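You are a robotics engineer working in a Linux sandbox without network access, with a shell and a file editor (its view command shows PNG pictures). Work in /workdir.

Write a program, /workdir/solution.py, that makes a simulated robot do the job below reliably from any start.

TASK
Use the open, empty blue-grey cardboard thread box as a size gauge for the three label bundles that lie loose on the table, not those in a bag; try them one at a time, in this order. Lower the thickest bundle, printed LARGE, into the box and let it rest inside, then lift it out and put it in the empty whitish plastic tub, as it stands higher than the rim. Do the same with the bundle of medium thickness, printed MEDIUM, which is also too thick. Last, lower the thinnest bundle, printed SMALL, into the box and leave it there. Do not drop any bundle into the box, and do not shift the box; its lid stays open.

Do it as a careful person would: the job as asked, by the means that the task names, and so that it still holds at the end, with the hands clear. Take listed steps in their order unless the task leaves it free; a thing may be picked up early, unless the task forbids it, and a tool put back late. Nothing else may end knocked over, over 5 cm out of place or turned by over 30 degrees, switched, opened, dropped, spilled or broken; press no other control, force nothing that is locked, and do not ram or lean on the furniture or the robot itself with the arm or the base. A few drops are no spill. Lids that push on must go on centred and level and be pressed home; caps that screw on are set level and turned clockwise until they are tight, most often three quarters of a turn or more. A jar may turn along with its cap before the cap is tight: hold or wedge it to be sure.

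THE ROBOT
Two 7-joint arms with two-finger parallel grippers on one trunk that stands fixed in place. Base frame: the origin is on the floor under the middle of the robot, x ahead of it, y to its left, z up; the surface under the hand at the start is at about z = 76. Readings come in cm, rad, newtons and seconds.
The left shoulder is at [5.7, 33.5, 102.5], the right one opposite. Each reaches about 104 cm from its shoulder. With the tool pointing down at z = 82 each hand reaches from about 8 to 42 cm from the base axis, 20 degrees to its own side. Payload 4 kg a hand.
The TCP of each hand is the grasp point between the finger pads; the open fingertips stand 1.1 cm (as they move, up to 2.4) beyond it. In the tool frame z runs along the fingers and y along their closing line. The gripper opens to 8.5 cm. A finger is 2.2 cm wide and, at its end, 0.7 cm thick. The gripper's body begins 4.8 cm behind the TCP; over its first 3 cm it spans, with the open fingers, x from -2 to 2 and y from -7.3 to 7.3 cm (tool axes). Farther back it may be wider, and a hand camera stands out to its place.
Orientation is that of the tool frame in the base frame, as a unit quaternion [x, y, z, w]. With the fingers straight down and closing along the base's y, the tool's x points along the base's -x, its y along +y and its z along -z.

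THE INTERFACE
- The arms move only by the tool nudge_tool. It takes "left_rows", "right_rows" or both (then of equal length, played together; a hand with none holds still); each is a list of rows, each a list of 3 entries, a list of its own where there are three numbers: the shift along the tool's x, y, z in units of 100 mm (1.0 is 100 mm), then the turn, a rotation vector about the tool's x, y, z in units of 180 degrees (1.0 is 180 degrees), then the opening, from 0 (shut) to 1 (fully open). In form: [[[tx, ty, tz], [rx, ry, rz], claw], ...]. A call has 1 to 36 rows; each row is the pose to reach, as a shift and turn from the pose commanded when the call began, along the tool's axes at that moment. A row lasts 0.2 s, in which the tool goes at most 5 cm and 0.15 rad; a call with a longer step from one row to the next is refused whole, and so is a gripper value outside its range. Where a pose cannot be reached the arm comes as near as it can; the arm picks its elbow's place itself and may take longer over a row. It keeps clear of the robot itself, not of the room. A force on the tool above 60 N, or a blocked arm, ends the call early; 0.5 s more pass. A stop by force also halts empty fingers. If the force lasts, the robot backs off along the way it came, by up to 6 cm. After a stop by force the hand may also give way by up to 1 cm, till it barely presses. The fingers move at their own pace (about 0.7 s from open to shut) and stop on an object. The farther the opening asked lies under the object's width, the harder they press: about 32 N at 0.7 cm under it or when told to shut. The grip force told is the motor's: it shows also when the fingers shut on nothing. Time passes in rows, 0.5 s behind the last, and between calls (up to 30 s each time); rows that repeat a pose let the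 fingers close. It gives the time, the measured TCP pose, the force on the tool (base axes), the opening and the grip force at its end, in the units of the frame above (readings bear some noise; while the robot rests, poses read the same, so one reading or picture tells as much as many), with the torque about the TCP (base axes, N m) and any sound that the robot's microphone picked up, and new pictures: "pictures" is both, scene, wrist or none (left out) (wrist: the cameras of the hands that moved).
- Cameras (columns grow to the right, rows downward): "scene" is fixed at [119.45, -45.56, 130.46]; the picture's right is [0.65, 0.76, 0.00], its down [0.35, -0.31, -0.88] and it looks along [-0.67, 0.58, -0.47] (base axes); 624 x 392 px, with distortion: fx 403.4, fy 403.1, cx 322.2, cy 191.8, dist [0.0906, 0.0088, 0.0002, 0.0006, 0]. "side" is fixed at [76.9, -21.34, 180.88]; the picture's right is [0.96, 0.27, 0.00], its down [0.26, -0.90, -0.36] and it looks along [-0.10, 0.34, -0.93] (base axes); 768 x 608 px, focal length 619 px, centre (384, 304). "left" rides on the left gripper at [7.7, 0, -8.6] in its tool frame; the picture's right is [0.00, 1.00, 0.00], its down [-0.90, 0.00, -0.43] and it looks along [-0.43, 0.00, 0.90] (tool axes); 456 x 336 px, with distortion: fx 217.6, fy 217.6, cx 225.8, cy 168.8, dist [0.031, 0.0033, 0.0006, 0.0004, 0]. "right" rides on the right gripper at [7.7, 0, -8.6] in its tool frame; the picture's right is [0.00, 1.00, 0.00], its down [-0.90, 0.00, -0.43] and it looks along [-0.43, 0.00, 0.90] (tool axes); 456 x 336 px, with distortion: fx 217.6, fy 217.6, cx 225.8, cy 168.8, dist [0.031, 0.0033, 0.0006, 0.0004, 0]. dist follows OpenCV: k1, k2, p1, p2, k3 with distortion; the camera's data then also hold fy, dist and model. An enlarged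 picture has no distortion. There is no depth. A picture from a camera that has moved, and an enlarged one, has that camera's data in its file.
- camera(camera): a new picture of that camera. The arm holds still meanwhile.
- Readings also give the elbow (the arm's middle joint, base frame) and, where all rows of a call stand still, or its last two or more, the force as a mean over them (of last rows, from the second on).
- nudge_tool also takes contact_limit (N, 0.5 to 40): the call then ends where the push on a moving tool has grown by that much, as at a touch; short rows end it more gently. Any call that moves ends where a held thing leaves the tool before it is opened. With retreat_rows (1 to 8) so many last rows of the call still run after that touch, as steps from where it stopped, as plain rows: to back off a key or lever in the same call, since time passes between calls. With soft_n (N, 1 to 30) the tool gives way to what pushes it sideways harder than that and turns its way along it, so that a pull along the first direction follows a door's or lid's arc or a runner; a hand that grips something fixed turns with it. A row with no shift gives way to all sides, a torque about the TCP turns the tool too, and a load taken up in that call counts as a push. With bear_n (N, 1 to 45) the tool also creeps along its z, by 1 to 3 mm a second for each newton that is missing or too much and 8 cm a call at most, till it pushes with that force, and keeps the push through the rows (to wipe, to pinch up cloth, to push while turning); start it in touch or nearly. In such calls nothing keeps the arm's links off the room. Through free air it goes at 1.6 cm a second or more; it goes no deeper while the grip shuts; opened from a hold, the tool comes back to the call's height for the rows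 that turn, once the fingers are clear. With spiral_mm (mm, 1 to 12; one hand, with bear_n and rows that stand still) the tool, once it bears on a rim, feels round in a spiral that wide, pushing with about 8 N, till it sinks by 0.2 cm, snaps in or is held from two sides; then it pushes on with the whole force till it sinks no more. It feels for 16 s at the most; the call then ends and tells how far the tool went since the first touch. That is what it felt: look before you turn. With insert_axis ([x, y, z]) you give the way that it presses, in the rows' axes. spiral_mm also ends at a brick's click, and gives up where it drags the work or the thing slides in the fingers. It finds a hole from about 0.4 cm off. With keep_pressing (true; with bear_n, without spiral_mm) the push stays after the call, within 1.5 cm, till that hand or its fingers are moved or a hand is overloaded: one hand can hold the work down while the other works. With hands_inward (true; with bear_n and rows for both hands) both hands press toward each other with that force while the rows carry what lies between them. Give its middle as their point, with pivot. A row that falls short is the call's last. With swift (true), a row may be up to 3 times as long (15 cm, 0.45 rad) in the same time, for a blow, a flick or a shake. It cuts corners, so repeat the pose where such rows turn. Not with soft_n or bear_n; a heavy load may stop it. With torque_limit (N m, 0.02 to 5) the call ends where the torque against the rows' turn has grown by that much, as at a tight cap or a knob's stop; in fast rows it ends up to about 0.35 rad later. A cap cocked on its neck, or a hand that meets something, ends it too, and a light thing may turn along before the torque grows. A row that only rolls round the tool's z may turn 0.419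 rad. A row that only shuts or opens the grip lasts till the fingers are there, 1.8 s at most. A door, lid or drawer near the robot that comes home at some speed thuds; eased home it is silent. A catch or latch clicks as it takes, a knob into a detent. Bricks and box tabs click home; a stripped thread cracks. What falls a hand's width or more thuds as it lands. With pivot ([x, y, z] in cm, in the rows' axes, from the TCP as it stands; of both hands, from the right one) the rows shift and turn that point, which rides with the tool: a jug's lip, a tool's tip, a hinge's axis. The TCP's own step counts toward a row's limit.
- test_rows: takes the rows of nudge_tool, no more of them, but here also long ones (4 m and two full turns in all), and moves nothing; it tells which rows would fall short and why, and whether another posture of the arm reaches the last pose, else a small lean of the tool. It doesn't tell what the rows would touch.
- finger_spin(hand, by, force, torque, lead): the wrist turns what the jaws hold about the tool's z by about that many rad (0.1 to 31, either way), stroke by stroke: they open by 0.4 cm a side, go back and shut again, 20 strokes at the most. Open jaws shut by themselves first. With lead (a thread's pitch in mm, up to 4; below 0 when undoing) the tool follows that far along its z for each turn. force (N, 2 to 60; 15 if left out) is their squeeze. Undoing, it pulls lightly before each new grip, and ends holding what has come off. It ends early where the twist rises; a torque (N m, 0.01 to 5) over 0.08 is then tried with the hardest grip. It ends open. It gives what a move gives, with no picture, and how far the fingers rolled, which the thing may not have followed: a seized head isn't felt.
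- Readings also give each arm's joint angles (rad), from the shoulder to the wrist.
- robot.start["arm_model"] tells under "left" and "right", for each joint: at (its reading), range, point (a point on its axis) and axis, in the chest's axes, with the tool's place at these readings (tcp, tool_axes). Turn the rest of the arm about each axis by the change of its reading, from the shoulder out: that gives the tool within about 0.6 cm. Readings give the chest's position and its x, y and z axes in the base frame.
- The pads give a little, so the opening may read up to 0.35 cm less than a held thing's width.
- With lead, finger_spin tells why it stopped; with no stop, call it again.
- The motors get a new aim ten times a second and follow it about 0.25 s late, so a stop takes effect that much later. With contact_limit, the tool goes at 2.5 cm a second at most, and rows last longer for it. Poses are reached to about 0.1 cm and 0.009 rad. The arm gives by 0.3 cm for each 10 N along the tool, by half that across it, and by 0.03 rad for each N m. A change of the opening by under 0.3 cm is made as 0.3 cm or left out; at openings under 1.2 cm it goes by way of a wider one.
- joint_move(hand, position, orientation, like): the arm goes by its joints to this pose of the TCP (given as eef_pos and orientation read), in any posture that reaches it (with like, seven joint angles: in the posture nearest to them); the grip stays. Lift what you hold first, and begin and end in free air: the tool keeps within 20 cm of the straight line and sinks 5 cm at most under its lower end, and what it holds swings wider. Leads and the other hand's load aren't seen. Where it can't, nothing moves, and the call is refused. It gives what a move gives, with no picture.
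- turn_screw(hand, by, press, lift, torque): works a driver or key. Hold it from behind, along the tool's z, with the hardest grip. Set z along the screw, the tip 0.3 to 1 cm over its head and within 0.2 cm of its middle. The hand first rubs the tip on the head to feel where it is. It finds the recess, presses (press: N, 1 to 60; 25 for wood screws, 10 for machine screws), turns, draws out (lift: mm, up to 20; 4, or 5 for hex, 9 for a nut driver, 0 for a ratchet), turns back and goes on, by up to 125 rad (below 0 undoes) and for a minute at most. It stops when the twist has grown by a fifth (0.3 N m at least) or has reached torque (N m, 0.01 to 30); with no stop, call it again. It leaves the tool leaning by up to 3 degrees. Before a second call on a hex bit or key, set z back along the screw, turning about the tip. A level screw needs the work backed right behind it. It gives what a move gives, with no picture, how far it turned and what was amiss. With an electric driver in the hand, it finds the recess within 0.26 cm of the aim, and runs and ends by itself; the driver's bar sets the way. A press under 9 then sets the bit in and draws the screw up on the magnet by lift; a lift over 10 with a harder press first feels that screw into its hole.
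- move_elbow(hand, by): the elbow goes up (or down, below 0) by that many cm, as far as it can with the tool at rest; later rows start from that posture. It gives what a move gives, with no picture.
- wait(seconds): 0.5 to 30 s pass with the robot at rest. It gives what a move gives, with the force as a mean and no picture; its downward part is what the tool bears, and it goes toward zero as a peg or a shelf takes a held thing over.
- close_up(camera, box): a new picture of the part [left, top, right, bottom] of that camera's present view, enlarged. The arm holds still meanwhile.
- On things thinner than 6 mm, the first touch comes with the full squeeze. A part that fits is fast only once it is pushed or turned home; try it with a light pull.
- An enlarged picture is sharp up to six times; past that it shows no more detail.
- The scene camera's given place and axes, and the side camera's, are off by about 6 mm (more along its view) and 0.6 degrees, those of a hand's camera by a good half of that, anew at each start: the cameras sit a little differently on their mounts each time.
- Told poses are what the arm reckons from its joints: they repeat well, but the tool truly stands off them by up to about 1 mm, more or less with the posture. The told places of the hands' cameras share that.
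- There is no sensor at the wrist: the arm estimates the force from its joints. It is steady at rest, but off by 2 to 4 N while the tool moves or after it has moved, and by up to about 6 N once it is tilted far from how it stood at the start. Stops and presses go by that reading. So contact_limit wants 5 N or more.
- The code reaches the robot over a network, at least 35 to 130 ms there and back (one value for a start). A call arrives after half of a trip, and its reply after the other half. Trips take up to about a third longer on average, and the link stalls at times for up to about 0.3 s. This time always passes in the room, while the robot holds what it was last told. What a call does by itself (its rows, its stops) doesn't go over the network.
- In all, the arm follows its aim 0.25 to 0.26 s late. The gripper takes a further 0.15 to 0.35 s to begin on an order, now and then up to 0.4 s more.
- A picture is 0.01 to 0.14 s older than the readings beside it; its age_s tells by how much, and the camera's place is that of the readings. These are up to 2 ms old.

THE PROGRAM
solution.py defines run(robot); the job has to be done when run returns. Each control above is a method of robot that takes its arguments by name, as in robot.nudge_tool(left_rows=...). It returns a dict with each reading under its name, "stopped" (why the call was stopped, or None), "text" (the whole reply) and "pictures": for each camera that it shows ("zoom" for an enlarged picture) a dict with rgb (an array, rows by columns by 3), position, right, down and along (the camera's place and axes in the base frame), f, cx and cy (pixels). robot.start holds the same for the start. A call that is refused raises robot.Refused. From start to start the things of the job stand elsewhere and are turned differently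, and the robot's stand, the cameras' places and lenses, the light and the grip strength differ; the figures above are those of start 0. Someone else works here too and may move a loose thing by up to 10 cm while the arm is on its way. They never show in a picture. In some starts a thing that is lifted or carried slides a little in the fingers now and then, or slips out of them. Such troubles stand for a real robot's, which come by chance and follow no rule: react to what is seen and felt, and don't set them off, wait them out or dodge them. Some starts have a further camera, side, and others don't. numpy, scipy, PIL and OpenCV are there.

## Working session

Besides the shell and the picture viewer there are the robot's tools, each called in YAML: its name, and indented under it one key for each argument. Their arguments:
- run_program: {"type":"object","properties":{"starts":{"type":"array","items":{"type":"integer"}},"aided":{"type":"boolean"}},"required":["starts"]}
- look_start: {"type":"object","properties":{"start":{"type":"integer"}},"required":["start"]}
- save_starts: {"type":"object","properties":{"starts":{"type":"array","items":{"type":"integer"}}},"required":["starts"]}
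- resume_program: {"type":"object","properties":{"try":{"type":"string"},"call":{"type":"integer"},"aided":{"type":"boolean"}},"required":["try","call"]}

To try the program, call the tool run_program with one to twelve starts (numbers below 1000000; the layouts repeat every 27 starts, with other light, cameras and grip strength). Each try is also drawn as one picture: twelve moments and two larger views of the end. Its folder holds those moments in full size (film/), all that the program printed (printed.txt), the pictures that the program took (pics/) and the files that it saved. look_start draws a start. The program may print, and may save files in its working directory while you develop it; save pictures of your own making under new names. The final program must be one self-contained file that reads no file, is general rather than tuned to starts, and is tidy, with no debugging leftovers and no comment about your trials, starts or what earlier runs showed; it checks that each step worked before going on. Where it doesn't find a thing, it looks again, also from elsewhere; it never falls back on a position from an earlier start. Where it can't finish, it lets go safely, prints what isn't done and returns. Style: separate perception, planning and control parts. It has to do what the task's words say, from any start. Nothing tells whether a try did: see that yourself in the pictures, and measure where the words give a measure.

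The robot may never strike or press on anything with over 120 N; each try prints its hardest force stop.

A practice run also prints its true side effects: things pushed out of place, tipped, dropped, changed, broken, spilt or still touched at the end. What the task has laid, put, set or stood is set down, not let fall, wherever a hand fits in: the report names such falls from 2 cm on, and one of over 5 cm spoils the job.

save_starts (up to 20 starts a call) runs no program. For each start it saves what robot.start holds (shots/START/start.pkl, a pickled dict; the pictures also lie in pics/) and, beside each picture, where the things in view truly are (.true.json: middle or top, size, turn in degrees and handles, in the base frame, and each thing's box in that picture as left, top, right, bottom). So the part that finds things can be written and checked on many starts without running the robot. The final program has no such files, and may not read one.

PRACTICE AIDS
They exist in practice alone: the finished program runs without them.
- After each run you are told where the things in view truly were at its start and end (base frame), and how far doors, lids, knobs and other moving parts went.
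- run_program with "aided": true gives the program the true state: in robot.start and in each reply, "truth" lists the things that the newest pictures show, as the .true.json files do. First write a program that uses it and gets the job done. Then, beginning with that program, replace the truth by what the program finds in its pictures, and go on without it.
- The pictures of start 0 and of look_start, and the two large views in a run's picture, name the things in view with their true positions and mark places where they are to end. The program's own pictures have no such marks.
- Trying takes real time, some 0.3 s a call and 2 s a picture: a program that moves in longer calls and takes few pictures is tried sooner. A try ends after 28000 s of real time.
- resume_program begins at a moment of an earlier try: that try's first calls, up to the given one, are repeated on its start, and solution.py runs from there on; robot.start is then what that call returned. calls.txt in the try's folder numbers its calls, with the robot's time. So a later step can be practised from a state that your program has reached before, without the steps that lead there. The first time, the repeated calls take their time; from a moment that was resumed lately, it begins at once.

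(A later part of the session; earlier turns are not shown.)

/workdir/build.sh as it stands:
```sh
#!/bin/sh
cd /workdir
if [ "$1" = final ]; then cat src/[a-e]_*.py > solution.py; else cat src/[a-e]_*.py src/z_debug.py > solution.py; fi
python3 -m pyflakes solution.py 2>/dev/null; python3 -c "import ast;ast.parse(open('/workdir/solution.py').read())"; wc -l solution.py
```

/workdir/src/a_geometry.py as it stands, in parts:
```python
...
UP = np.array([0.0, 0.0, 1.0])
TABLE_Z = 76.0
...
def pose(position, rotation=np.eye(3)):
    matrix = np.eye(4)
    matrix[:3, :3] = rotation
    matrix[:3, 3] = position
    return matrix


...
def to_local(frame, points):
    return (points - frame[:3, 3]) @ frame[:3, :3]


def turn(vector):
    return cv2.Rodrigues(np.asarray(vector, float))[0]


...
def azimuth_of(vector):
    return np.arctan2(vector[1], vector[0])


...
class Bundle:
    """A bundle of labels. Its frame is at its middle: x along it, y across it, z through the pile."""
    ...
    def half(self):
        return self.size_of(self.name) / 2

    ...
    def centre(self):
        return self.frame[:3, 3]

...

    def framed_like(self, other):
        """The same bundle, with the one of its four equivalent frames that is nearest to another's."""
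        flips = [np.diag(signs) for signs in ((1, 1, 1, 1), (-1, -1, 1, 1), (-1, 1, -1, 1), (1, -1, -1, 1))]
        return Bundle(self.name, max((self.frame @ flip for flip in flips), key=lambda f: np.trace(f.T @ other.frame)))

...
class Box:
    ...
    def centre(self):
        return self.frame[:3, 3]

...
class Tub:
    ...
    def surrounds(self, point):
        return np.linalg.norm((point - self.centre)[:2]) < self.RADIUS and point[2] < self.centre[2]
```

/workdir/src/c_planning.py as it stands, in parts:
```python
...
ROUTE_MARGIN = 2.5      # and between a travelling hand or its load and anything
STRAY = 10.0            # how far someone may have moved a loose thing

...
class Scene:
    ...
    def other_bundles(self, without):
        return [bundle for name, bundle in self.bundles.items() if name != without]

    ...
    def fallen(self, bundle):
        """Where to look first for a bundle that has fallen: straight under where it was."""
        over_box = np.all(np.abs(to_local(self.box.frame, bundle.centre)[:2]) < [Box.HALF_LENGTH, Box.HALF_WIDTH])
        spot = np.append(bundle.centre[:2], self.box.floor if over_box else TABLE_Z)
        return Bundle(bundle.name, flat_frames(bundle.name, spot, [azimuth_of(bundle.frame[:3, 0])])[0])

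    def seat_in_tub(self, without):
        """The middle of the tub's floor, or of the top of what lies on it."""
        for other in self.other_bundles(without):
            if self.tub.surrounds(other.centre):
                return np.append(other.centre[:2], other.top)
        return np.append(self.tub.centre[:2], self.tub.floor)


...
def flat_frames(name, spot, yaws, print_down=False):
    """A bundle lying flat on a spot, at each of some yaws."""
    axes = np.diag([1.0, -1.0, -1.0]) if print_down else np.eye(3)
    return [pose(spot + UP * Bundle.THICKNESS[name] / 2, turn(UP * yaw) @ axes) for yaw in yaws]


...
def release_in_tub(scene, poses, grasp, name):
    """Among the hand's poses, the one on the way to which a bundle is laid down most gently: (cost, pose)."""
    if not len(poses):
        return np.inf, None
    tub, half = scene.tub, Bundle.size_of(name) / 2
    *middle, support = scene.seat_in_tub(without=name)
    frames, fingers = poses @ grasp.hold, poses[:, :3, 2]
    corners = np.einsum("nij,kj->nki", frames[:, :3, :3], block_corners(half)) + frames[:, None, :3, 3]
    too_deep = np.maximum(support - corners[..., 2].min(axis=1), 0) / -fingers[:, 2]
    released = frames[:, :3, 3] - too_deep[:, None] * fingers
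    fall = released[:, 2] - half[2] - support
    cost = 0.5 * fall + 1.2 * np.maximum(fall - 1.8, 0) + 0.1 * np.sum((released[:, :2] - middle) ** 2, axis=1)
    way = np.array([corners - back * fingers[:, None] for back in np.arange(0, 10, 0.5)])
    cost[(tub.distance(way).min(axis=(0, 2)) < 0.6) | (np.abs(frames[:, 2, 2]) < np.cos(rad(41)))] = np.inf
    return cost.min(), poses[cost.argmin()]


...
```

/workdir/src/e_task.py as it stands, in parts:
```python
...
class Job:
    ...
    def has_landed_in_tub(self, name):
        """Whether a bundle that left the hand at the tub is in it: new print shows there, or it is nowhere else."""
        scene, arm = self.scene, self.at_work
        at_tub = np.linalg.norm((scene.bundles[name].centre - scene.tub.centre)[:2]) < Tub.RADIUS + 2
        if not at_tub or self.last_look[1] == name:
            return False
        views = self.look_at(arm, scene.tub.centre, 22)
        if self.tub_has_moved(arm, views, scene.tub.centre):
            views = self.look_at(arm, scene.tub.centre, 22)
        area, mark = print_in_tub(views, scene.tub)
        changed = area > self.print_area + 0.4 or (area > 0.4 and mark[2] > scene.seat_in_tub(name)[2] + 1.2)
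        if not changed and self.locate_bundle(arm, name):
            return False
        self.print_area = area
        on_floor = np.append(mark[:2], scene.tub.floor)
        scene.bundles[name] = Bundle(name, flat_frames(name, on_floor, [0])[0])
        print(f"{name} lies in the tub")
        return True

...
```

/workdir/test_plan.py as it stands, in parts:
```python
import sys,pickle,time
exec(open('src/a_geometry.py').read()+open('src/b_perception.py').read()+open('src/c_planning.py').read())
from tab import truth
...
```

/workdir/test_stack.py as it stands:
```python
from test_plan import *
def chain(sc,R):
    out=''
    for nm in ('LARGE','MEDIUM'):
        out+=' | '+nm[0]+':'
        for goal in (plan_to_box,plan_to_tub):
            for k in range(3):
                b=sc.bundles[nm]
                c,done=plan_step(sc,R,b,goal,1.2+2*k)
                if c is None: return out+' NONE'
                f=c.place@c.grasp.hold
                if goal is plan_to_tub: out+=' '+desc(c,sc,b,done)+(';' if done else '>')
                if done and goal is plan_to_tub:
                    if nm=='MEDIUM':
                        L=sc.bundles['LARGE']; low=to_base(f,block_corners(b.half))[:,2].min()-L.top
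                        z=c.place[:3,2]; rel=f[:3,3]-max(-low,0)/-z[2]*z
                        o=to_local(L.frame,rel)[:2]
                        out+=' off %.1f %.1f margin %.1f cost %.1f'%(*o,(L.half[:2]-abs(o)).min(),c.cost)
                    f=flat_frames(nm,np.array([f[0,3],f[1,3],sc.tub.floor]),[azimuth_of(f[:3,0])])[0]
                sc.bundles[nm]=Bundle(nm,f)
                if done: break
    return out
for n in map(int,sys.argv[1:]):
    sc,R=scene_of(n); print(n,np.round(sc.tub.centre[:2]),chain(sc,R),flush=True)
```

```bash
cd /workdir && python3 - <<'E'
def sub(path, old, new):
    s = open(path).read(); assert s.count(old) == 1, (path, old, s.count(old)); open(path, "w").write(s.replace(old, new))
sub("src/c_planning.py",
'''    def seat_in_tub(self, without):
        """The middle of the tub's floor, or of the top of what lies on it."""
        for other in self.other_bundles(without):
            if self.tub.surrounds(other.centre):
                return np.append(other.centre[:2], other.top)
        return np.append(self.tub.centre[:2], self.tub.floor)
''',
'''    def bundle_in_tub(self, without):
        return next((other for other in self.other_bundles(without) if self.tub.surrounds(other.centre)), None)

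    def seat_in_tub(self, without):
        """The middle of the tub's floor, or of the top of what lies on it."""
        below = self.bundle_in_tub(without)
        return np.append(below.centre[:2], below.top) if below else np.append(self.tub.centre[:2], self.tub.floor)
''')
sub("src/c_planning.py",
'''    way = np.array([corners - back * fingers[:, None] for back in np.arange(0, 10, 0.5)])
''',
'''    below = scene.bundle_in_tub(without=name)
    if below:
        too_far_out = np.abs(to_local(below.frame, released)[:, :2]) - below.half[:2] + STACK_MARGIN
        cost += 3 * np.maximum(too_far_out, 0).sum(axis=1)
    way = np.array([corners - back * fingers[:, None] for back in np.arange(0, 10, 0.5)])
''')
sub("src/c_planning.py",
'''STRAY = 10.0 ''',
'''STACK_MARGIN = 1.3      # how far inside the edges of one bundle the middle of another is laid, lest it topple
STRAY = 10.0 ''')
sub("src/e_task.py",
'''        on_floor = np.append(mark[:2], scene.tub.floor)
        scene.bundles[name] = Bundle(name, flat_frames(name, on_floor, [0])[0])
''',
'''        released = scene.bundles[name]
        spot = released.centre if np.linalg.norm((mark - released.centre)[:2]) < Bundle.LENGTH / 2 else mark
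        scene.bundles[name] = released.laid_flat(np.append(spot[:2], scene.tub.floor))
''')
sub("src/c_planning.py",
'''        spot = np.append(bundle.centre[:2], self.box.floor if over_box else TABLE_Z)
        return Bundle(bundle.name, flat_frames(bundle.name, spot, [azimuth_of(bundle.frame[:3, 0])])[0])
''',
'''        return bundle.laid_flat(np.append(bundle.centre[:2], self.box.floor if over_box else TABLE_Z))
''')
sub("src/a_geometry.py",
'''    def framed_like(self, other):
''',
'''    def laid_flat(self, spot):
        """The same bundle lying flat on a spot, and pointing the same way."""
        return Bundle(self.name, pose(spot + UP * self.half[2], turn(UP * azimuth_of(self.frame[:3, 0]))))

    def framed_like(self, other):
''')
E
./build.sh final; diff v/final_2.py solution.py; awk 'length>120' solution.py
(seq 0 25; echo 53) | OMP_NUM_THREADS=1 xargs -P 2 -n 14 python3 test_stack.py | sort -n > /tmp/after.txt; diff /tmp/before.txt /tmp/after.txt | grep '^>'
```

```text
1540 solution.py
170a171,174
>     def laid_flat(self, spot):
>         """The same bundle lying flat on a spot, and pointing the same way."""
>         return Bundle(self.name, pose(spot + UP * self.half[2], turn(UP * azimuth_of(self.frame[:3, 0]))))
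> 
642a647
> STACK_MARGIN = 1.3      # how far inside the edges of one bundle the middle of another is laid, lest it topple
782,783c787,790
<         spot = np.append(bundle.centre[:2], self.box.floor if over_box else TABLE_Z)
<         return Bundle(bundle.name, flat_frames(bundle.name, spot, [azimuth_of(bundle.frame[:3, 0])])[0])
---
>         return bundle.laid_flat(np.append(bundle.centre[:2], self.box.floor if over_box else TABLE_Z))
> 
>     def bundle_in_tub(self, without):
>         return next((other for other in self.other_bundles(without) if self.tub.surrounds(other.centre)), None)
787,790c794,795
<         for other in self.other_bundles(without):
<             if self.tub.surrounds(other.centre):
<                 return np.append(other.centre[:2], other.top)
<         return np.append(self.tub.centre[:2], self.tub.floor)
---
>         below = self.bundle_in_tub(without)
>         return np.append(below.centre[:2], below.top) if below else np.append(self.tub.centre[:2], self.tub.floor)
940a946,949
>     below = scene.bundle_in_tub(without=name)
>     if below:
>         too_far_out = np.abs(to_local(below.frame, released)[:, :2]) - below.half[:2] + STACK_MARGIN
>         cost += 3 * np.maximum(too_far_out, 0).sum(axis=1)
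1486,1487c1495,1497
<         on_floor = np.append(mark[:2], scene.tub.floor)
<         scene.bundles[name] = Bundle(name, flat_frames(name, on_floor, [0])[0])
---
>         released = scene.bundles[name]
>         spot = released.centre if np.linalg.norm((mark - released.centre)[:2]) < Bundle.LENGTH / 2 else mark
>         scene.bundles[name] = released.laid_flat(np.append(spot[:2], scene.tub.floor))
> 8 [73. 11.]  | L: r+8> l+7 t5 p2 fall1.6 low1.4; | M: r+7> l+7 t5 p2 fall-0.4 low-0.5; off -0.0 0.0 margin 1.7 cost 0.1
> 11 [84.  3.]  | L: r+8> l+22 t30 p8 fall3.0 low2.7; | M: r+8> l+15 t30 p15 fall0.7 low-0.0; off -0.1 0.0 margin 1.7 cost 1.0
> 13 [77.  4.]  | L: r+7> l+0 t15 p15 fall1.6 low1.0; | M: r+8> l+7 t15 p7 fall0.6 low0.2; off -0.7 0.0 margin 1.7 cost 0.4
> 14 [74. 11.]  | L: r+8> l+0 t5 p5 fall1.6 low1.3; | M: r+8 t20 p13 fall1.9 low1.4; off -0.6 0.2 margin 1.5 cost 1.4
> 16 [75. 12.]  | L: r+15> l+0 t10 p10 fall1.4 low0.9; | M: r+15> l+7 t5 p2 fall-0.4 low-0.5; off -0.2 0.0 margin 1.7 cost 0.2
> 24 [77.  9.]  | L: r+15> l+0 t10 p10 fall1.4 low0.9; | M: r+15> l+7 t10 p2 fall0.2 low0.1; off -0.3 -0.0 margin 1.7 cost 0.2
> 53 [84. 29.]  | L: r+8> l-8 t15 p23 fall1.5 low0.5; | M: r+8> l+15 t15 p0 fall-0.0 low-0.0; off -1.1 -0.0 margin 1.7 cost 0.4
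```

```bash
cd /workdir && cp solution.py v/final_3.py; python3 -m pyflakes solution.py; grep -n -i "debug\|trace\|pickle\|open(" solution.py
```

```text
178:        return Bundle(self.name, max((self.frame @ flip for flip in flips), key=lambda f: np.trace(f.T @ other.frame)))
python3.13: No module named pyflakes
```

run_program:
  starts: [67,68,70,78,89,92,69,71,72,74,84,109]

```text
start 67: the program ran to its end; ended at 400 s after 242 calls; force stops 0; side effects: none; picture: runs/023_start67/film.png
truly, at the start (base frame, cm): bundle of 200 LARGE labels middle [49.1, 3.7, 77.6], turned 51.0 degrees; top thread box middle [76.6, -14.8, 82.4], turned -89.0 degrees; spare tub middle [77.3, 4.0, 81.9], turned 152.0 degrees; bundle of 150 MEDIUM labels middle [42.8, 18.4, 77.2], turned 149.0 degrees; bundle of 100 SMALL labels middle [35.5, -3.2, 76.8], turned -138.0 degrees; ribbon end of the tied rolls middle [32.5, -26.1, 83.7], its own corners [[37.2, -22.5, 82.7], [27.2, -24.4, 80.8], [26.7, -23.9, 84.2], [37.2, -22.5, 86.2]], 53% lying open; tied label rolls middle [31.7, -21.3, 81.6], turned -90.0 degrees; care label middle [47.5, -22.7, 79.5], its own corners [[50.3, -20.9, 79.4], [47.1, -19.4, 79.4], [44.7, -24.4, 79.6], [47.9, -25.9, 79.7]], 100% lying open; care label middle [44.9, -21.4, 78.5], its own corners [[42.2, -23.0, 77.5], [44.8, -24.7, 78.8], [47.7, -19.9, 79.4], [44.9, -18.2, 78.0]], 100% lying open; care label middle [49.4, -24.1, 79.4], its own corners [[51.0, -21.2, 79.1], [47.5, -21.3, 79.3], [47.7, -26.9, 79.8], [51.2, -26.8, 79.5]], 100% lying open; size label middle [47.7, -19.8, 78.7], its own corners [[50.7, -21.1, 78.9], [50.1, -17.6, 78.4], [44.7, -18.7, 78.1], [45.3, -22.0, 78.8]], 100% lying open; care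 label middle [47.5, -19.8, 78.6], its own corners [[46.4, -22.9, 78.9], [49.8, -22.1, 79.1], [48.7, -16.7, 78.2], [45.3, -17.5, 78.0]], 100% lying open; size label middle [44.8, -18.8, 78.3], its own corners [[46.2, -15.7, 78.3], [42.8, -16.4, 77.2], [43.5, -21.8, 78.6], [46.8, -21.1, 79.4]], 100% lying open; care label middle [50.8, -21.9, 79.1], its own corners [[54.0, -22.7, 78.9], [53.0, -19.3, 79.0], [47.6, -21.0, 79.3], [48.6, -24.3, 79.3]], 100% lying open; care label middle [44.3, -24.1, 78.1], its own corners [[41.8, -22.2, 77.1], [41.6, -25.7, 77.0], [46.8, -26.0, 79.1], [47.1, -22.5, 79.2]], 100% lying open; size label middle [44.4, -17.3, 78.1], its own corners [[41.5, -16.0, 77.1], [42.0, -19.5, 77.6], [47.3, -18.5, 79.0], [46.8, -15.1, 78.6]], 100% lying open
truly, at the end (base frame, cm): bundle of 200 LARGE labels middle [78.2, 3.6, 78.0], turned 68.0 degrees; top thread box middle [76.7, -14.7, 82.4], turned -89.0 degrees; spare tub middle [77.3, 4.0, 81.9], turned 152.0 degrees; bundle of 150 MEDIUM labels middle [77.7, 4.2, 80.8], turned 118.0 degrees; bundle of 100 SMALL labels middle [76.6, -14.7, 82.4], turned -74.0 degrees; fourth label of the ribbon middle [43.1, -45.7, 80.9], its own corners [[41.0, -43.7, 80.1], [40.5, -47.2, 80.1], [45.3, -47.8, 80.3], [45.7, -44.3, 80.3]], 99% lying open; label tub middle [52.3, -39.2, 81.9], turned -90.0 degrees; label roll middle [43.1, -45.7, 78.7], turned -97.0 degrees; ribbon end of the tied rolls middle [32.5, -26.1, 83.7], its own corners [[37.2, -22.5, 82.7], [27.2, -24.4, 80.8], [26.7, -23.9, 84.2], [37.2, -22.5, 86.2]], 53% lying open; concrete weight middle [43.2, 41.1, 78.6], turned -90.0 degrees; third label of the ribbon middle [45.2, -46.0, 77.8], its own corners [[45.8, -44.3, 80.3], [45.4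, -47.8, 80.3], [43.2, -47.5, 76.0], [43.7, -44.1, 76.0]], 54% lying open; second label of the ribbon middle [40.6, -45.4, 76.0], its own corners [[43.6, -44.1, 76.0], [43.2, -47.5, 76.0], [37.6, -46.8, 76.0], [38.0, -43.4, 76.0]], 100% lying open; size label middle [49.7, -40.1, 76.5], its own corners [[50.2, -36.9, 76.6], [47.0, -38.2, 76.5], [49.2, -43.4, 76.5], [52.4, -42.0, 76.5]], 100% lying open; care label middle [45.9, -27.8, 78.6], its own corners [[49.0, -27.1, 79.7], [46.5, -24.7, 79.5], [42.9, -28.5, 77.4], [45.4, -30.9, 77.7]], 100% lying open; brand label middle [43.3, -31.4, 77.1], its own corners [[40.2, -30.6, 76.3], [41.4, -33.9, 76.1], [46.4, -32.1, 77.9], [45.2, -28.9, 78.2]], 100% lying open; size label middle [48.1, -30.2, 78.0], its own corners [[45.0, -31.2, 77.6], [47.8, -33.0, 76.4], [51.2, -29.1, 78.3], [48.5, -27.4, 79.9]], 100% lying open
truly, parts that move: top thread box lid turns from 0 (shut) to 150 (open) degrees: 150 at the start, 150 to 150 on the way, 150 at the end; middle thread box lid turns from 0 (shut) to 150 (open) degrees: -0 at the start, -0 to -0 on the way, -0 at the end; bottom thread box lid turns from 0 (shut) to 150 (open) degrees: -0 at the start, -0 to -0 on the way, -0 at the end
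LARGE rests in the box, its top 1.1 cm above the rim
LARGE lies in the tub
MEDIUM rests in the box, its top 0.3 cm above the rim
MEDIUM lies in the tub
SMALL rests in the box, its top 0.4 cm below the rim
Done: LARGE and MEDIUM are in the tub, SMALL is in the box

start 68: the program ran to its end; ended at 444 s after 259 calls; force stops 0; side effects: none; picture: runs/023_start68/film.png
truly, at the start (base frame, cm): bundle of 200 LARGE labels middle [51.9, -0.2, 77.6], turned -86.0 degrees; top thread box middle [76.6, -19.8, 82.4], turned -89.0 degrees; spare tub middle [73.6, 11.3, 81.9], turned 166.0 degrees; bundle of 150 MEDIUM labels middle [42.2, 23.8, 77.2], turned -14.0 degrees; bundle of 100 SMALL labels middle [33.3, -6.2, 76.8], turned 125.0 degrees; ribbon end of the tied rolls middle [32.5, -31.1, 83.7], its own corners [[37.2, -27.5, 82.7], [27.2, -29.4, 80.8], [26.7, -28.9, 84.2], [37.2, -27.5, 86.2]], 53% lying open; tied label rolls middle [31.7, -26.3, 81.6], turned -90.0 degrees; care label middle [45.6, -19.6, 78.1], its own corners [[42.7, -21.1, 77.5], [45.5, -22.9, 78.4], [48.5, -18.2, 78.6], [45.7, -16.3, 77.8]], 100% lying open; care label middle [44.9, -20.5, 77.9], its own corners [[44.2, -17.3, 77.5], [41.9, -19.8, 76.8], [45.6, -23.7, 78.4], [47.9, -21.2, 79.0]], 100% lying open; size label middle [46.8, -18.9, 78.2], its own corners [[43.9, -17.5, 77.3], [44.3, -21.0, 77.8], [49.7, -20.3, 79.0], [49.3, -16.8, 78.7]], 100% lying open; size label middle [44.4, -22.3, 78.1], its own corners [[41.5, -21.0, 77.1], [42.0, -24.5, 77.6], [47.3, -23.5, 79.0], [46.8, -20.1, 78.6]], 100% lying open; care label middle [44.6, -18.7, 77.4], its own corners [[47.6, -17.6, 78.1], [45.1, -15.4, 77.3], [41.5, -19.8, 76.7], [44.1, -22.0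, 77.5]], 100% lying open; care label middle [47.2, -18.4, 78.0], its own corners [[50.2, -17.2, 78.5], [47.5, -15.1, 77.8], [44.1, -19.5, 77.6], [46.8, -21.6, 78.3]], 100% lying open; size label middle [44.8, -23.8, 78.3], its own corners [[46.2, -20.7, 78.3], [42.8, -21.4, 77.2], [43.5, -26.8, 78.6], [46.8, -26.1, 79.4]], 100% lying open; size label middle [43.3, -21.6, 76.9], its own corners [[40.6, -23.3, 76.0], [43.6, -24.9, 76.8], [46.0, -19.9, 77.8], [43.0, -18.3, 76.8]], 100% lying open; care label middle [44.9, -26.4, 78.5], its own corners [[42.2, -28.0, 77.5], [44.8, -29.7, 78.8], [47.7, -24.9, 79.4], [44.9, -23.2, 78.0]], 100% lying open
truly, at the end (base frame, cm): bundle of 200 LARGE labels middle [74.2, 11.1, 78.0], turned -107.0 degrees; top thread box middle [76.7, -19.7, 82.4], turned -89.0 degrees; spare tub middle [73.6, 11.3, 81.9], turned 166.0 degrees; bundle of 150 MEDIUM labels middle [74.0, 11.5, 80.8], turned -57.0 degrees; bundle of 100 SMALL labels middle [76.7, -19.7, 82.4], turned 106.0 degrees; ribbon end of the tied rolls middle [32.5, -31.1, 83.7], its own corners [[37.2, -27.5, 82.7], [27.2, -29.4, 80.8], [26.7, -28.9, 84.2], [37.2, -27.5, 86.2]], 53% lying open; fourth label of the ribbon middle [43.1, -50.7, 80.9], its own corners [[40.9, -48.7, 80.1], [40.5, -52.2, 80.1], [45.3, -52.8, 80.3], [45.7, -49.3, 80.3]], 99% lying open; label tub middle [52.3, -44.2, 81.9], turned -90.0 degrees; concrete weight middle [43.2, 36.1, 78.6], turned -90.0 degrees; label roll middle [43.1, -50.7, 78.7], turned -97.0 degrees; care label middle [45.9, -32.8, 78.6], its own corners [[49.0, -32.1, 79.7], [46.5, -29.7, 79.5], [42.9, -33.5, 77.4], [45.4, -35.9, 77.7]], 100% lying open; size label middle [48.1, -35.2, 78.0], its own corners [[45.0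, -36.2, 77.6], [47.8, -38.0, 76.4], [51.2, -34.1, 78.3], [48.5, -32.4, 79.9]], 100% lying open; brand label middle [43.3, -36.4, 77.1], its own corners [[40.2, -35.6, 76.3], [41.4, -38.9, 76.1], [46.4, -37.1, 77.9], [45.2, -33.9, 78.2]], 100% lying open; third label of the ribbon middle [45.2, -51.0, 77.8], its own corners [[45.8, -49.3, 80.3], [45.3, -52.8, 80.3], [43.2, -52.5, 76.0], [43.7, -49.1, 76.0]], 54% lying open; brand label middle [41.8, -35.4, 76.8], its own corners [[43.6, -38.2, 76.9], [45.0, -35.1, 77.8], [40.1, -32.6, 76.7], [38.6, -35.7, 76.1]], 100% lying open; care label middle [49.4, -29.1, 79.4], its own corners [[51.0, -26.2, 79.1], [47.5, -26.3, 79.3], [47.7, -31.9, 79.8], [51.2, -31.8, 79.5]], 100% lying open
truly, parts that move: middle thread box lid turns from 0 (shut) to 150 (open) degrees: -0 at the start, -0 to -0 on the way, -0 at the end; top thread box lid turns from 0 (shut) to 150 (open) degrees: 150 at the start, 150 to 150 on the way, 150 at the end; bottom thread box lid turns from 0 (shut) to 150 (open) degrees: -0 at the start, -0 to -0 on the way, -0 at the end
LARGE rests in the box, its top 1.1 cm above the rim
LARGE lies in the tub
the fingers stopped at 2.5 cm, not on MEDIUM
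MEDIUM rests in the box, its top 0.3 cm above the rim
MEDIUM lies in the tub
SMALL rests in the box, its top 0.5 cm below the rim
Done: LARGE and MEDIUM are in the tub, SMALL is in the box

start 70: the program ran to its end; ended at 415 s after 233 calls; force stops 0; side effects: none; picture: runs/023_start70/film.png
truly, at the start (base frame, cm): bundle of 200 LARGE labels middle [73.5, -4.8, 77.6], turned 37.0 degrees; top thread box middle [81.6, -19.8, 82.4], turned -89.0 degrees; spare tub middle [75.4, 11.7, 81.9], turned 120.0 degrees; bundle of 150 MEDIUM labels middle [42.2, 16.2, 77.2], turned 45.0 degrees; bundle of 100 SMALL labels middle [57.0, 12.8, 76.8], turned -173.0 degrees; ribbon end of the tied rolls middle [37.5, -31.1, 83.7], its own corners [[42.2, -27.5, 82.7], [32.2, -29.4, 80.8], [31.7, -28.9, 84.2], [42.2, -27.5, 86.2]], 53% lying open; tied label rolls middle [36.7, -26.3, 81.6], turned -90.0 degrees; size label middle [49.4, -22.3, 78.1], its own corners [[46.5, -21.1, 77.1], [47.0, -24.5, 77.6], [52.3, -23.5, 79.0], [51.8, -20.1, 78.6]], 100% lying open; size label middle [49.8, -23.8, 78.3], its own corners [[51.2, -20.7, 78.3], [47.8, -21.4, 77.2], [48.5, -26.8, 78.6], [51.8, -26.1, 79.4]], 100% lying open; care label middle [49.9, -26.4, 78.5], its own corners [[47.2, -28.0, 77.5], [49.8, -29.7, 78.8], [52.7, -24.9, 79.4], [49.9, -23.2, 78.0]], 100% lying open; care label middle [50.6, -19.6, 78.1], its own corners [[47.7, -21.1, 77.5], [50.5, -22.9, 78.4], [53.5, -18.2, 78.6], [50.7, -16.3, 77.8]], 100% lying open; care label middle [49.9, -20.5, 77.9], its own corners [[49.2, -17.3, 77.5], [46.9, -19.8, 76.8], [50.6, -23.7, 78.4], [52.9, -21.2, 79.0]], 100% lying open; care label middle [52.5, -27.7, 79.5], its own corners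 [[55.3, -25.9, 79.4], [52.1, -24.4, 79.4], [49.7, -29.4, 79.6], [52.9, -30.9, 79.7]], 100% lying open; size label middle [52.7, -24.8, 78.7], its own corners [[55.7, -26.1, 78.9], [55.1, -22.6, 78.4], [49.7, -23.7, 78.1], [50.3, -27.0, 78.8]], 100% lying open; size label middle [51.8, -18.9, 78.2], its own corners [[48.9, -17.5, 77.3], [49.3, -21.0, 77.8], [54.7, -20.3, 79.0], [54.3, -16.8, 78.7]], 100% lying open; care label middle [52.5, -24.8, 78.6], its own corners [[51.4, -27.9, 78.9], [54.8, -27.1, 79.1], [53.7, -21.7, 78.2], [50.3, -22.5, 78.0]], 100% lying open
truly, at the end (base frame, cm): bundle of 200 LARGE labels middle [76.1, 11.5, 78.0], turned 74.0 degrees; top thread box middle [81.8, -19.7, 82.4], turned -88.0 degrees; spare tub middle [75.4, 11.7, 81.9], turned 120.0 degrees; bundle of 150 MEDIUM labels middle [76.1, 12.1, 80.8], turned -57.0 degrees; bundle of 100 SMALL labels middle [81.8, -19.8, 82.4], turned 106.0 degrees; ribbon end of the tied rolls middle [37.5, -31.1, 83.7], its own corners [[42.2, -27.5, 82.7], [32.2, -29.4, 80.8], [31.7, -28.9, 84.2], [42.2, -27.5, 86.2]], 53% lying open; fourth label of the ribbon middle [48.1, -50.7, 80.9], its own corners [[45.9, -48.7, 80.1], [45.5, -52.2, 80.1], [50.3, -52.8, 80.3], [50.7, -49.3, 80.3]], 99% lying open; concrete weight middle [48.2, 36.1, 78.6], turned -90.0 degrees; label roll middle [48.1, -50.7, 78.7], turned -97.0 degrees; tied label rolls middle [36.7, -26.3, 81.6], turned -90.0 degrees; label tub middle [57.3, -44.2, 81.9], turned -90.0 degrees; care label middle [50.9, -32.8, 78.6], its own corners [[54.0, -32.1, 79.7], [51.5, -29.7, 79.5], [47.9, -33.5, 77.4], [50.4, -35.9, 77.7]], 100% lying open; brand label middle [48.3, -36.4, 77.1], its own corners [[45.2, -35.6, 76.3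], [46.4, -38.9, 76.1], [51.4, -37.2, 77.9], [50.2, -33.9, 78.2]], 100% lying open; brand label middle [46.8, -35.4, 76.8], its own corners [[48.6, -38.2, 76.9], [50.0, -35.1, 77.8], [45.1, -32.6, 76.7], [43.6, -35.7, 76.1]], 100% lying open; brand label middle [46.6, -35.7, 76.7], its own corners [[49.5, -37.0, 77.2], [48.9, -33.7, 77.8], [43.6, -34.3, 76.1], [44.1, -37.8, 76.0]], 100% lying open; third label of the ribbon middle [50.2, -51.0, 77.8], its own corners [[50.8, -49.3, 80.3], [50.3, -52.8, 80.3], [48.2, -52.5, 76.0], [48.7, -49.1, 76.0]], 54% lying open
truly, parts that move: top thread box lid turns from 0 (shut) to 150 (open) degrees: 150 at the start, 150 to 150 on the way, 150 at the end; middle thread box lid turns from 0 (shut) to 150 (open) degrees: -0 at the start, -0 to -0 on the way, -0 at the end; bottom thread box lid turns from 0 (shut) to 150 (open) degrees: -0 at the start, -0 to -0 on the way, -0 at the end
LARGE rests in the box, its top 1.1 cm above the rim
LARGE lies in the tub
MEDIUM rests in the box, its top 0.4 cm above the rim
MEDIUM lies in the tub
SMALL rests in the box, its top 0.5 cm below the rim
Done: LARGE and MEDIUM are in the tub, SMALL is in the box

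start 78: the program ran to its end; ended at 577 s after 331 calls; force stops 0; side effects: none; picture: runs/023_start78/film.png
truly, at the start (base frame, cm): bundle of 200 LARGE labels middle [81.0, -5.8, 77.6], turned -146.0 degrees; top thread box middle [81.6, -19.8, 82.4], turned -89.0 degrees; spare tub middle [76.9, 9.3, 81.9], turned -143.0 degrees; bundle of 150 MEDIUM labels middle [48.0, 21.3, 77.2], turned -74.0 degrees; bundle of 100 SMALL labels middle [50.6, -0.8, 76.8], turned 152.0 degrees; ribbon end of the tied rolls middle [37.5, -31.1, 83.7], its own corners [[42.2, -27.5, 82.7], [32.2, -29.4, 80.8], [31.7, -28.9, 84.2], [42.2, -27.5, 86.2]], 53% lying open; tied label rolls middle [36.7, -26.3, 81.6], turned -90.0 degrees; concrete weight middle [48.2, 36.1, 78.6], turned -90.0 degrees; care label middle [50.6, -19.6, 78.1], its own corners [[47.7, -21.1, 77.5], [50.5, -22.9, 78.4], [53.5, -18.2, 78.6], [50.7, -16.3, 77.8]], 100% lying open; care label middle [49.9, -20.5, 77.9], its own corners [[49.2, -17.3, 77.5], [46.9, -19.8, 76.8], [50.6, -23.7, 78.4], [52.9, -21.2, 79.0]], 100% lying open; size label middle [49.4, -22.3, 78.1], its own corners [[46.5, -21.1, 77.1], [47.0, -24.5, 77.6], [52.3, -23.5, 79.0], [51.8, -20.1, 78.6]], 100% lying open; care label middle [49.6, -18.7, 77.4], its own corners [[52.6, -17.6, 78.1], [50.1, -15.4, 77.3], [46.5, -19.8, 76.7], [49.1, -22.0, 77.5]], 100% lying open
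truly, at the end (base frame, cm): bundle of 200 LARGE labels middle [77.4, 9.1, 78.0], turned -107.0 degrees; top thread box middle [81.7, -19.7, 82.4], turned -89.0 degrees; spare tub middle [76.9, 9.3, 81.9], turned -143.0 degrees; bundle of 150 MEDIUM labels middle [77.4, 9.1, 80.8], turned -109.0 degrees; bundle of 100 SMALL labels middle [81.5, -19.5, 82.4], turned 107.0 degrees; ribbon end of the tied rolls middle [37.5, -31.1, 83.7], its own corners [[42.2, -27.5, 82.7], [32.2, -29.4, 80.8], [31.7, -28.9, 84.2], [42.2, -27.5, 86.2]], 53% lying open; fourth label of the ribbon middle [48.1, -50.7, 80.9], its own corners [[45.9, -48.7, 80.1], [45.5, -52.2, 80.1], [50.3, -52.8, 80.3], [50.7, -49.3, 80.3]], 99% lying open; concrete weight middle [48.2, 36.1, 78.6], turned -90.0 degrees; tied label rolls middle [36.7, -26.3, 81.6], turned -90.0 degrees; label roll middle [48.1, -50.7, 78.7], turned -97.0 degrees; label tub middle [57.3, -44.2, 81.9], turned -90.0 degrees; care label middle [50.9, -32.8, 78.6], its own corners [[54.0, -32.1, 79.7], [51.5, -29.7, 79.5], [47.9, -33.5, 77.4], [50.4, -35.9, 77.7]], 100% lying open; brand label middle [48.3, -36.4, 77.1], its own corners [[45.2, -35.6, 76.3], [46.4, -38.9, 76.1], [51.4, -37.2, 77.9], [50.2, -33.9, 78.2]], 100% lying open; brand label middle [46.8, -35.4, 76.8], its own corners [[48.6, -38.2, 76.9], [50.0, -35.1, 77.8], [45.1, -32.6, 76.7], [43.6, -35.7, 76.1]], 100% lying open; brand label middle [46.6, -35.7, 76.7], its own corners [[49.5, -37.0, 77.2], [48.9, -33.7, 77.8], [43.6, -34.3, 76.1], [44.1, -37.8, 76.0]], 100% lying open; third label of the ribbon middle [50.2, -51.0, 77.8], its own corners [[50.8, -49.3, 80.3], [50.3, -52.8, 80.3], [48.2, -52.5, 76.0], [48.7, -49.1, 76.0]], 54% lying open
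truly, parts that move: top thread box lid turns from 0 (shut) to 150 (open) degrees: 150 at the start, 150 to 150 on the way, 150 at the end; middle thread box lid turns from 0 (shut) to 150 (open) degrees: -0 at the start, -0 to -0 on the way, -0 at the end; bottom thread box lid turns from 0 (shut) to 150 (open) degrees: -0 at the start, -0 to -0 on the way, -0 at the end
LARGE rests in the box, its top 1.2 cm above the rim
LARGE lies in the tub
the left hand touched something on its way down
MEDIUM rests in the box, its top 0.3 cm above the rim
MEDIUM lies in the tub
SMALL rests in the box, its top 0.5 cm below the rim
Done: LARGE and MEDIUM are in the tub, SMALL is in the box

start 89: the program ran to its end; ended at 423 s after 241 calls; force stops 0; side effects: none; picture: runs/023_start89/film.png
truly, at the start (base frame, cm): bundle of 200 LARGE labels middle [35.3, 9.0, 77.6], turned -73.0 degrees; top thread box middle [76.6, -19.8, 82.4], turned -89.0 degrees; spare tub middle [72.7, 11.2, 81.9], turned -167.0 degrees; bundle of 150 MEDIUM labels middle [48.8, -3.8, 77.2], turned 157.0 degrees; bundle of 100 SMALL labels middle [39.3, -1.5, 76.8], turned -63.0 degrees; ribbon end of the tied rolls middle [32.5, -31.1, 83.7], its own corners [[37.2, -27.5, 82.7], [27.2, -29.4, 80.8], [26.7, -28.9, 84.2], [37.2, -27.5, 86.2]], 53% lying open; tied label rolls middle [31.7, -26.3, 81.6], turned -90.0 degrees; care label middle [45.6, -19.6, 78.1], its own corners [[42.7, -21.1, 77.5], [45.5, -22.9, 78.4], [48.5, -18.2, 78.6], [45.7, -16.3, 77.8]], 100% lying open; size label middle [46.8, -18.9, 78.2], its own corners [[43.9, -17.5, 77.3], [44.3, -21.0, 77.8], [49.7, -20.3, 79.0], [49.3, -16.8, 78.7]], 100% lying open; size label middle [44.4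, -22.3, 78.1], its own corners [[41.5, -21.0, 77.1], [42.0, -24.5, 77.6], [47.3, -23.5, 79.0], [46.8, -20.1, 78.6]], 100% lying open; care label middle [44.9, -20.5, 77.9], its own corners [[44.2, -17.3, 77.5], [41.9, -19.8, 76.8], [45.6, -23.7, 78.4], [47.9, -21.2, 79.0]], 100% lying open; care label middle [47.2, -18.4, 78.0], its own corners [[50.2, -17.2, 78.5], [47.5, -15.1, 77.8], [44.1, -19.5, 77.6], [46.8, -21.6, 78.3]], 100% lying open; size label middle [47.7, -24.8, 78.7], its own corners [[50.7, -26.1, 78.9], [50.1, -22.6, 78.4], [44.7, -23.7, 78.1], [45.3, -27.0, 78.8]], 100% lying open; care label middle [47.5, -27.7, 79.5], its own corners [[50.3, -25.9, 79.4], [47.1, -24.4, 79.4], [44.7, -29.4, 79.6], [47.9, -30.9, 79.7]], 100% lying open; size label middle [44.8, -23.8, 78.3], its own corners [[46.2, -20.7, 78.3], [42.8, -21.4, 77.2], [43.5, -26.8, 78.6], [46.8, -26.1, 79.4]], 100% lying open; care label middle [47.5, -24.8, 78.6], its own corners [[46.4, -27.9, 78.9], [49.8, -27.1, 79.1], [48.7, -21.7, 78.2], [45.3, -22.5, 78.0]], 100% lying open
truly, at the end (base frame, cm): bundle of 200 LARGE labels middle [73.9, 10.7, 78.0], turned 71.0 degrees; top thread box middle [76.7, -19.8, 82.4], turned -88.0 degrees; spare tub middle [72.7, 11.2, 81.9], turned -167.0 degrees; bundle of 150 MEDIUM labels middle [74.3, 10.6, 80.8], turned 71.0 degrees; bundle of 100 SMALL labels middle [76.6, -19.7, 82.4], turned -74.0 degrees; ribbon end of the tied rolls middle [32.5, -31.1, 83.7], its own corners [[37.2, -27.5, 82.7], [27.2, -29.4, 80.8], [26.7, -28.9, 84.2], [37.2, -27.5, 86.2]], 53% lying open; fourth label of the ribbon middle [43.1, -50.7, 80.9], its own corners [[40.9, -48.7, 80.1], [40.5, -52.2, 80.1], [45.3, -52.8, 80.3], [45.7, -49.3, 80.3]],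 99% lying open; label tub middle [52.3, -44.2, 81.9], turned -90.0 degrees; concrete weight middle [43.2, 36.1, 78.6], turned -90.0 degrees; label roll middle [43.1, -50.7, 78.7], turned -97.0 degrees; care label middle [45.9, -32.8, 78.6], its own corners [[49.0, -32.1, 79.7], [46.5, -29.7, 79.5], [42.9, -33.5, 77.4], [45.4, -35.9, 77.7]], 100% lying open; size label middle [48.1, -35.2, 78.0], its own corners [[45.0, -36.2, 77.6], [47.8, -38.0, 76.4], [51.2, -34.1, 78.3], [48.5, -32.4, 79.9]], 100% lying open; brand label middle [43.3, -36.4, 77.1], its own corners [[40.2, -35.6, 76.3], [41.4, -38.9, 76.1], [46.4, -37.1, 77.9], [45.2, -33.9, 78.2]], 100% lying open; third label of the ribbon middle [45.2, -51.0, 77.8], its own corners [[45.8, -49.3, 80.3], [45.3, -52.8, 80.3], [43.2, -52.5, 76.0], [43.7, -49.1, 76.0]], 54% lying open; brand label middle [41.8, -35.4, 76.8], its own corners [[43.6, -38.2, 76.9], [45.0, -35.1, 77.8], [40.1, -32.6, 76.7], [38.6, -35.7, 76.1]], 100% lying open; care label middle [49.4, -29.1, 79.4], its own corners [[51.0, -26.2, 79.1], [47.5, -26.3, 79.3], [47.7, -31.9, 79.8], [51.2, -31.8, 79.5]], 100% lying open
truly, parts that move: middle thread box lid turns from 0 (shut) to 150 (open) degrees: -0 at the start, -0 to -0 on the way, -0 at the end; top thread box lid turns from 0 (shut) to 150 (open) degrees: 150 at the start, 150 to 150 on the way, 150 at the end; bottom thread box lid turns from 0 (shut) to 150 (open) degrees: -0 at the start, -0 to -0 on the way, -0 at the end
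LARGE rests in the box, its top 1.2 cm above the rim
LARGE lies in the tub
MEDIUM rests in the box, its top 0.3 cm above the rim
MEDIUM lies in the tub
SMALL rests in the box, its top 0.5 cm below the rim
Done: LARGE and MEDIUM are in the tub, SMALL is in the box

start 92: the program ran to its end; ended at 503 s after 284 calls; force stops 0; side effects: none; picture: runs/023_start92/film.png
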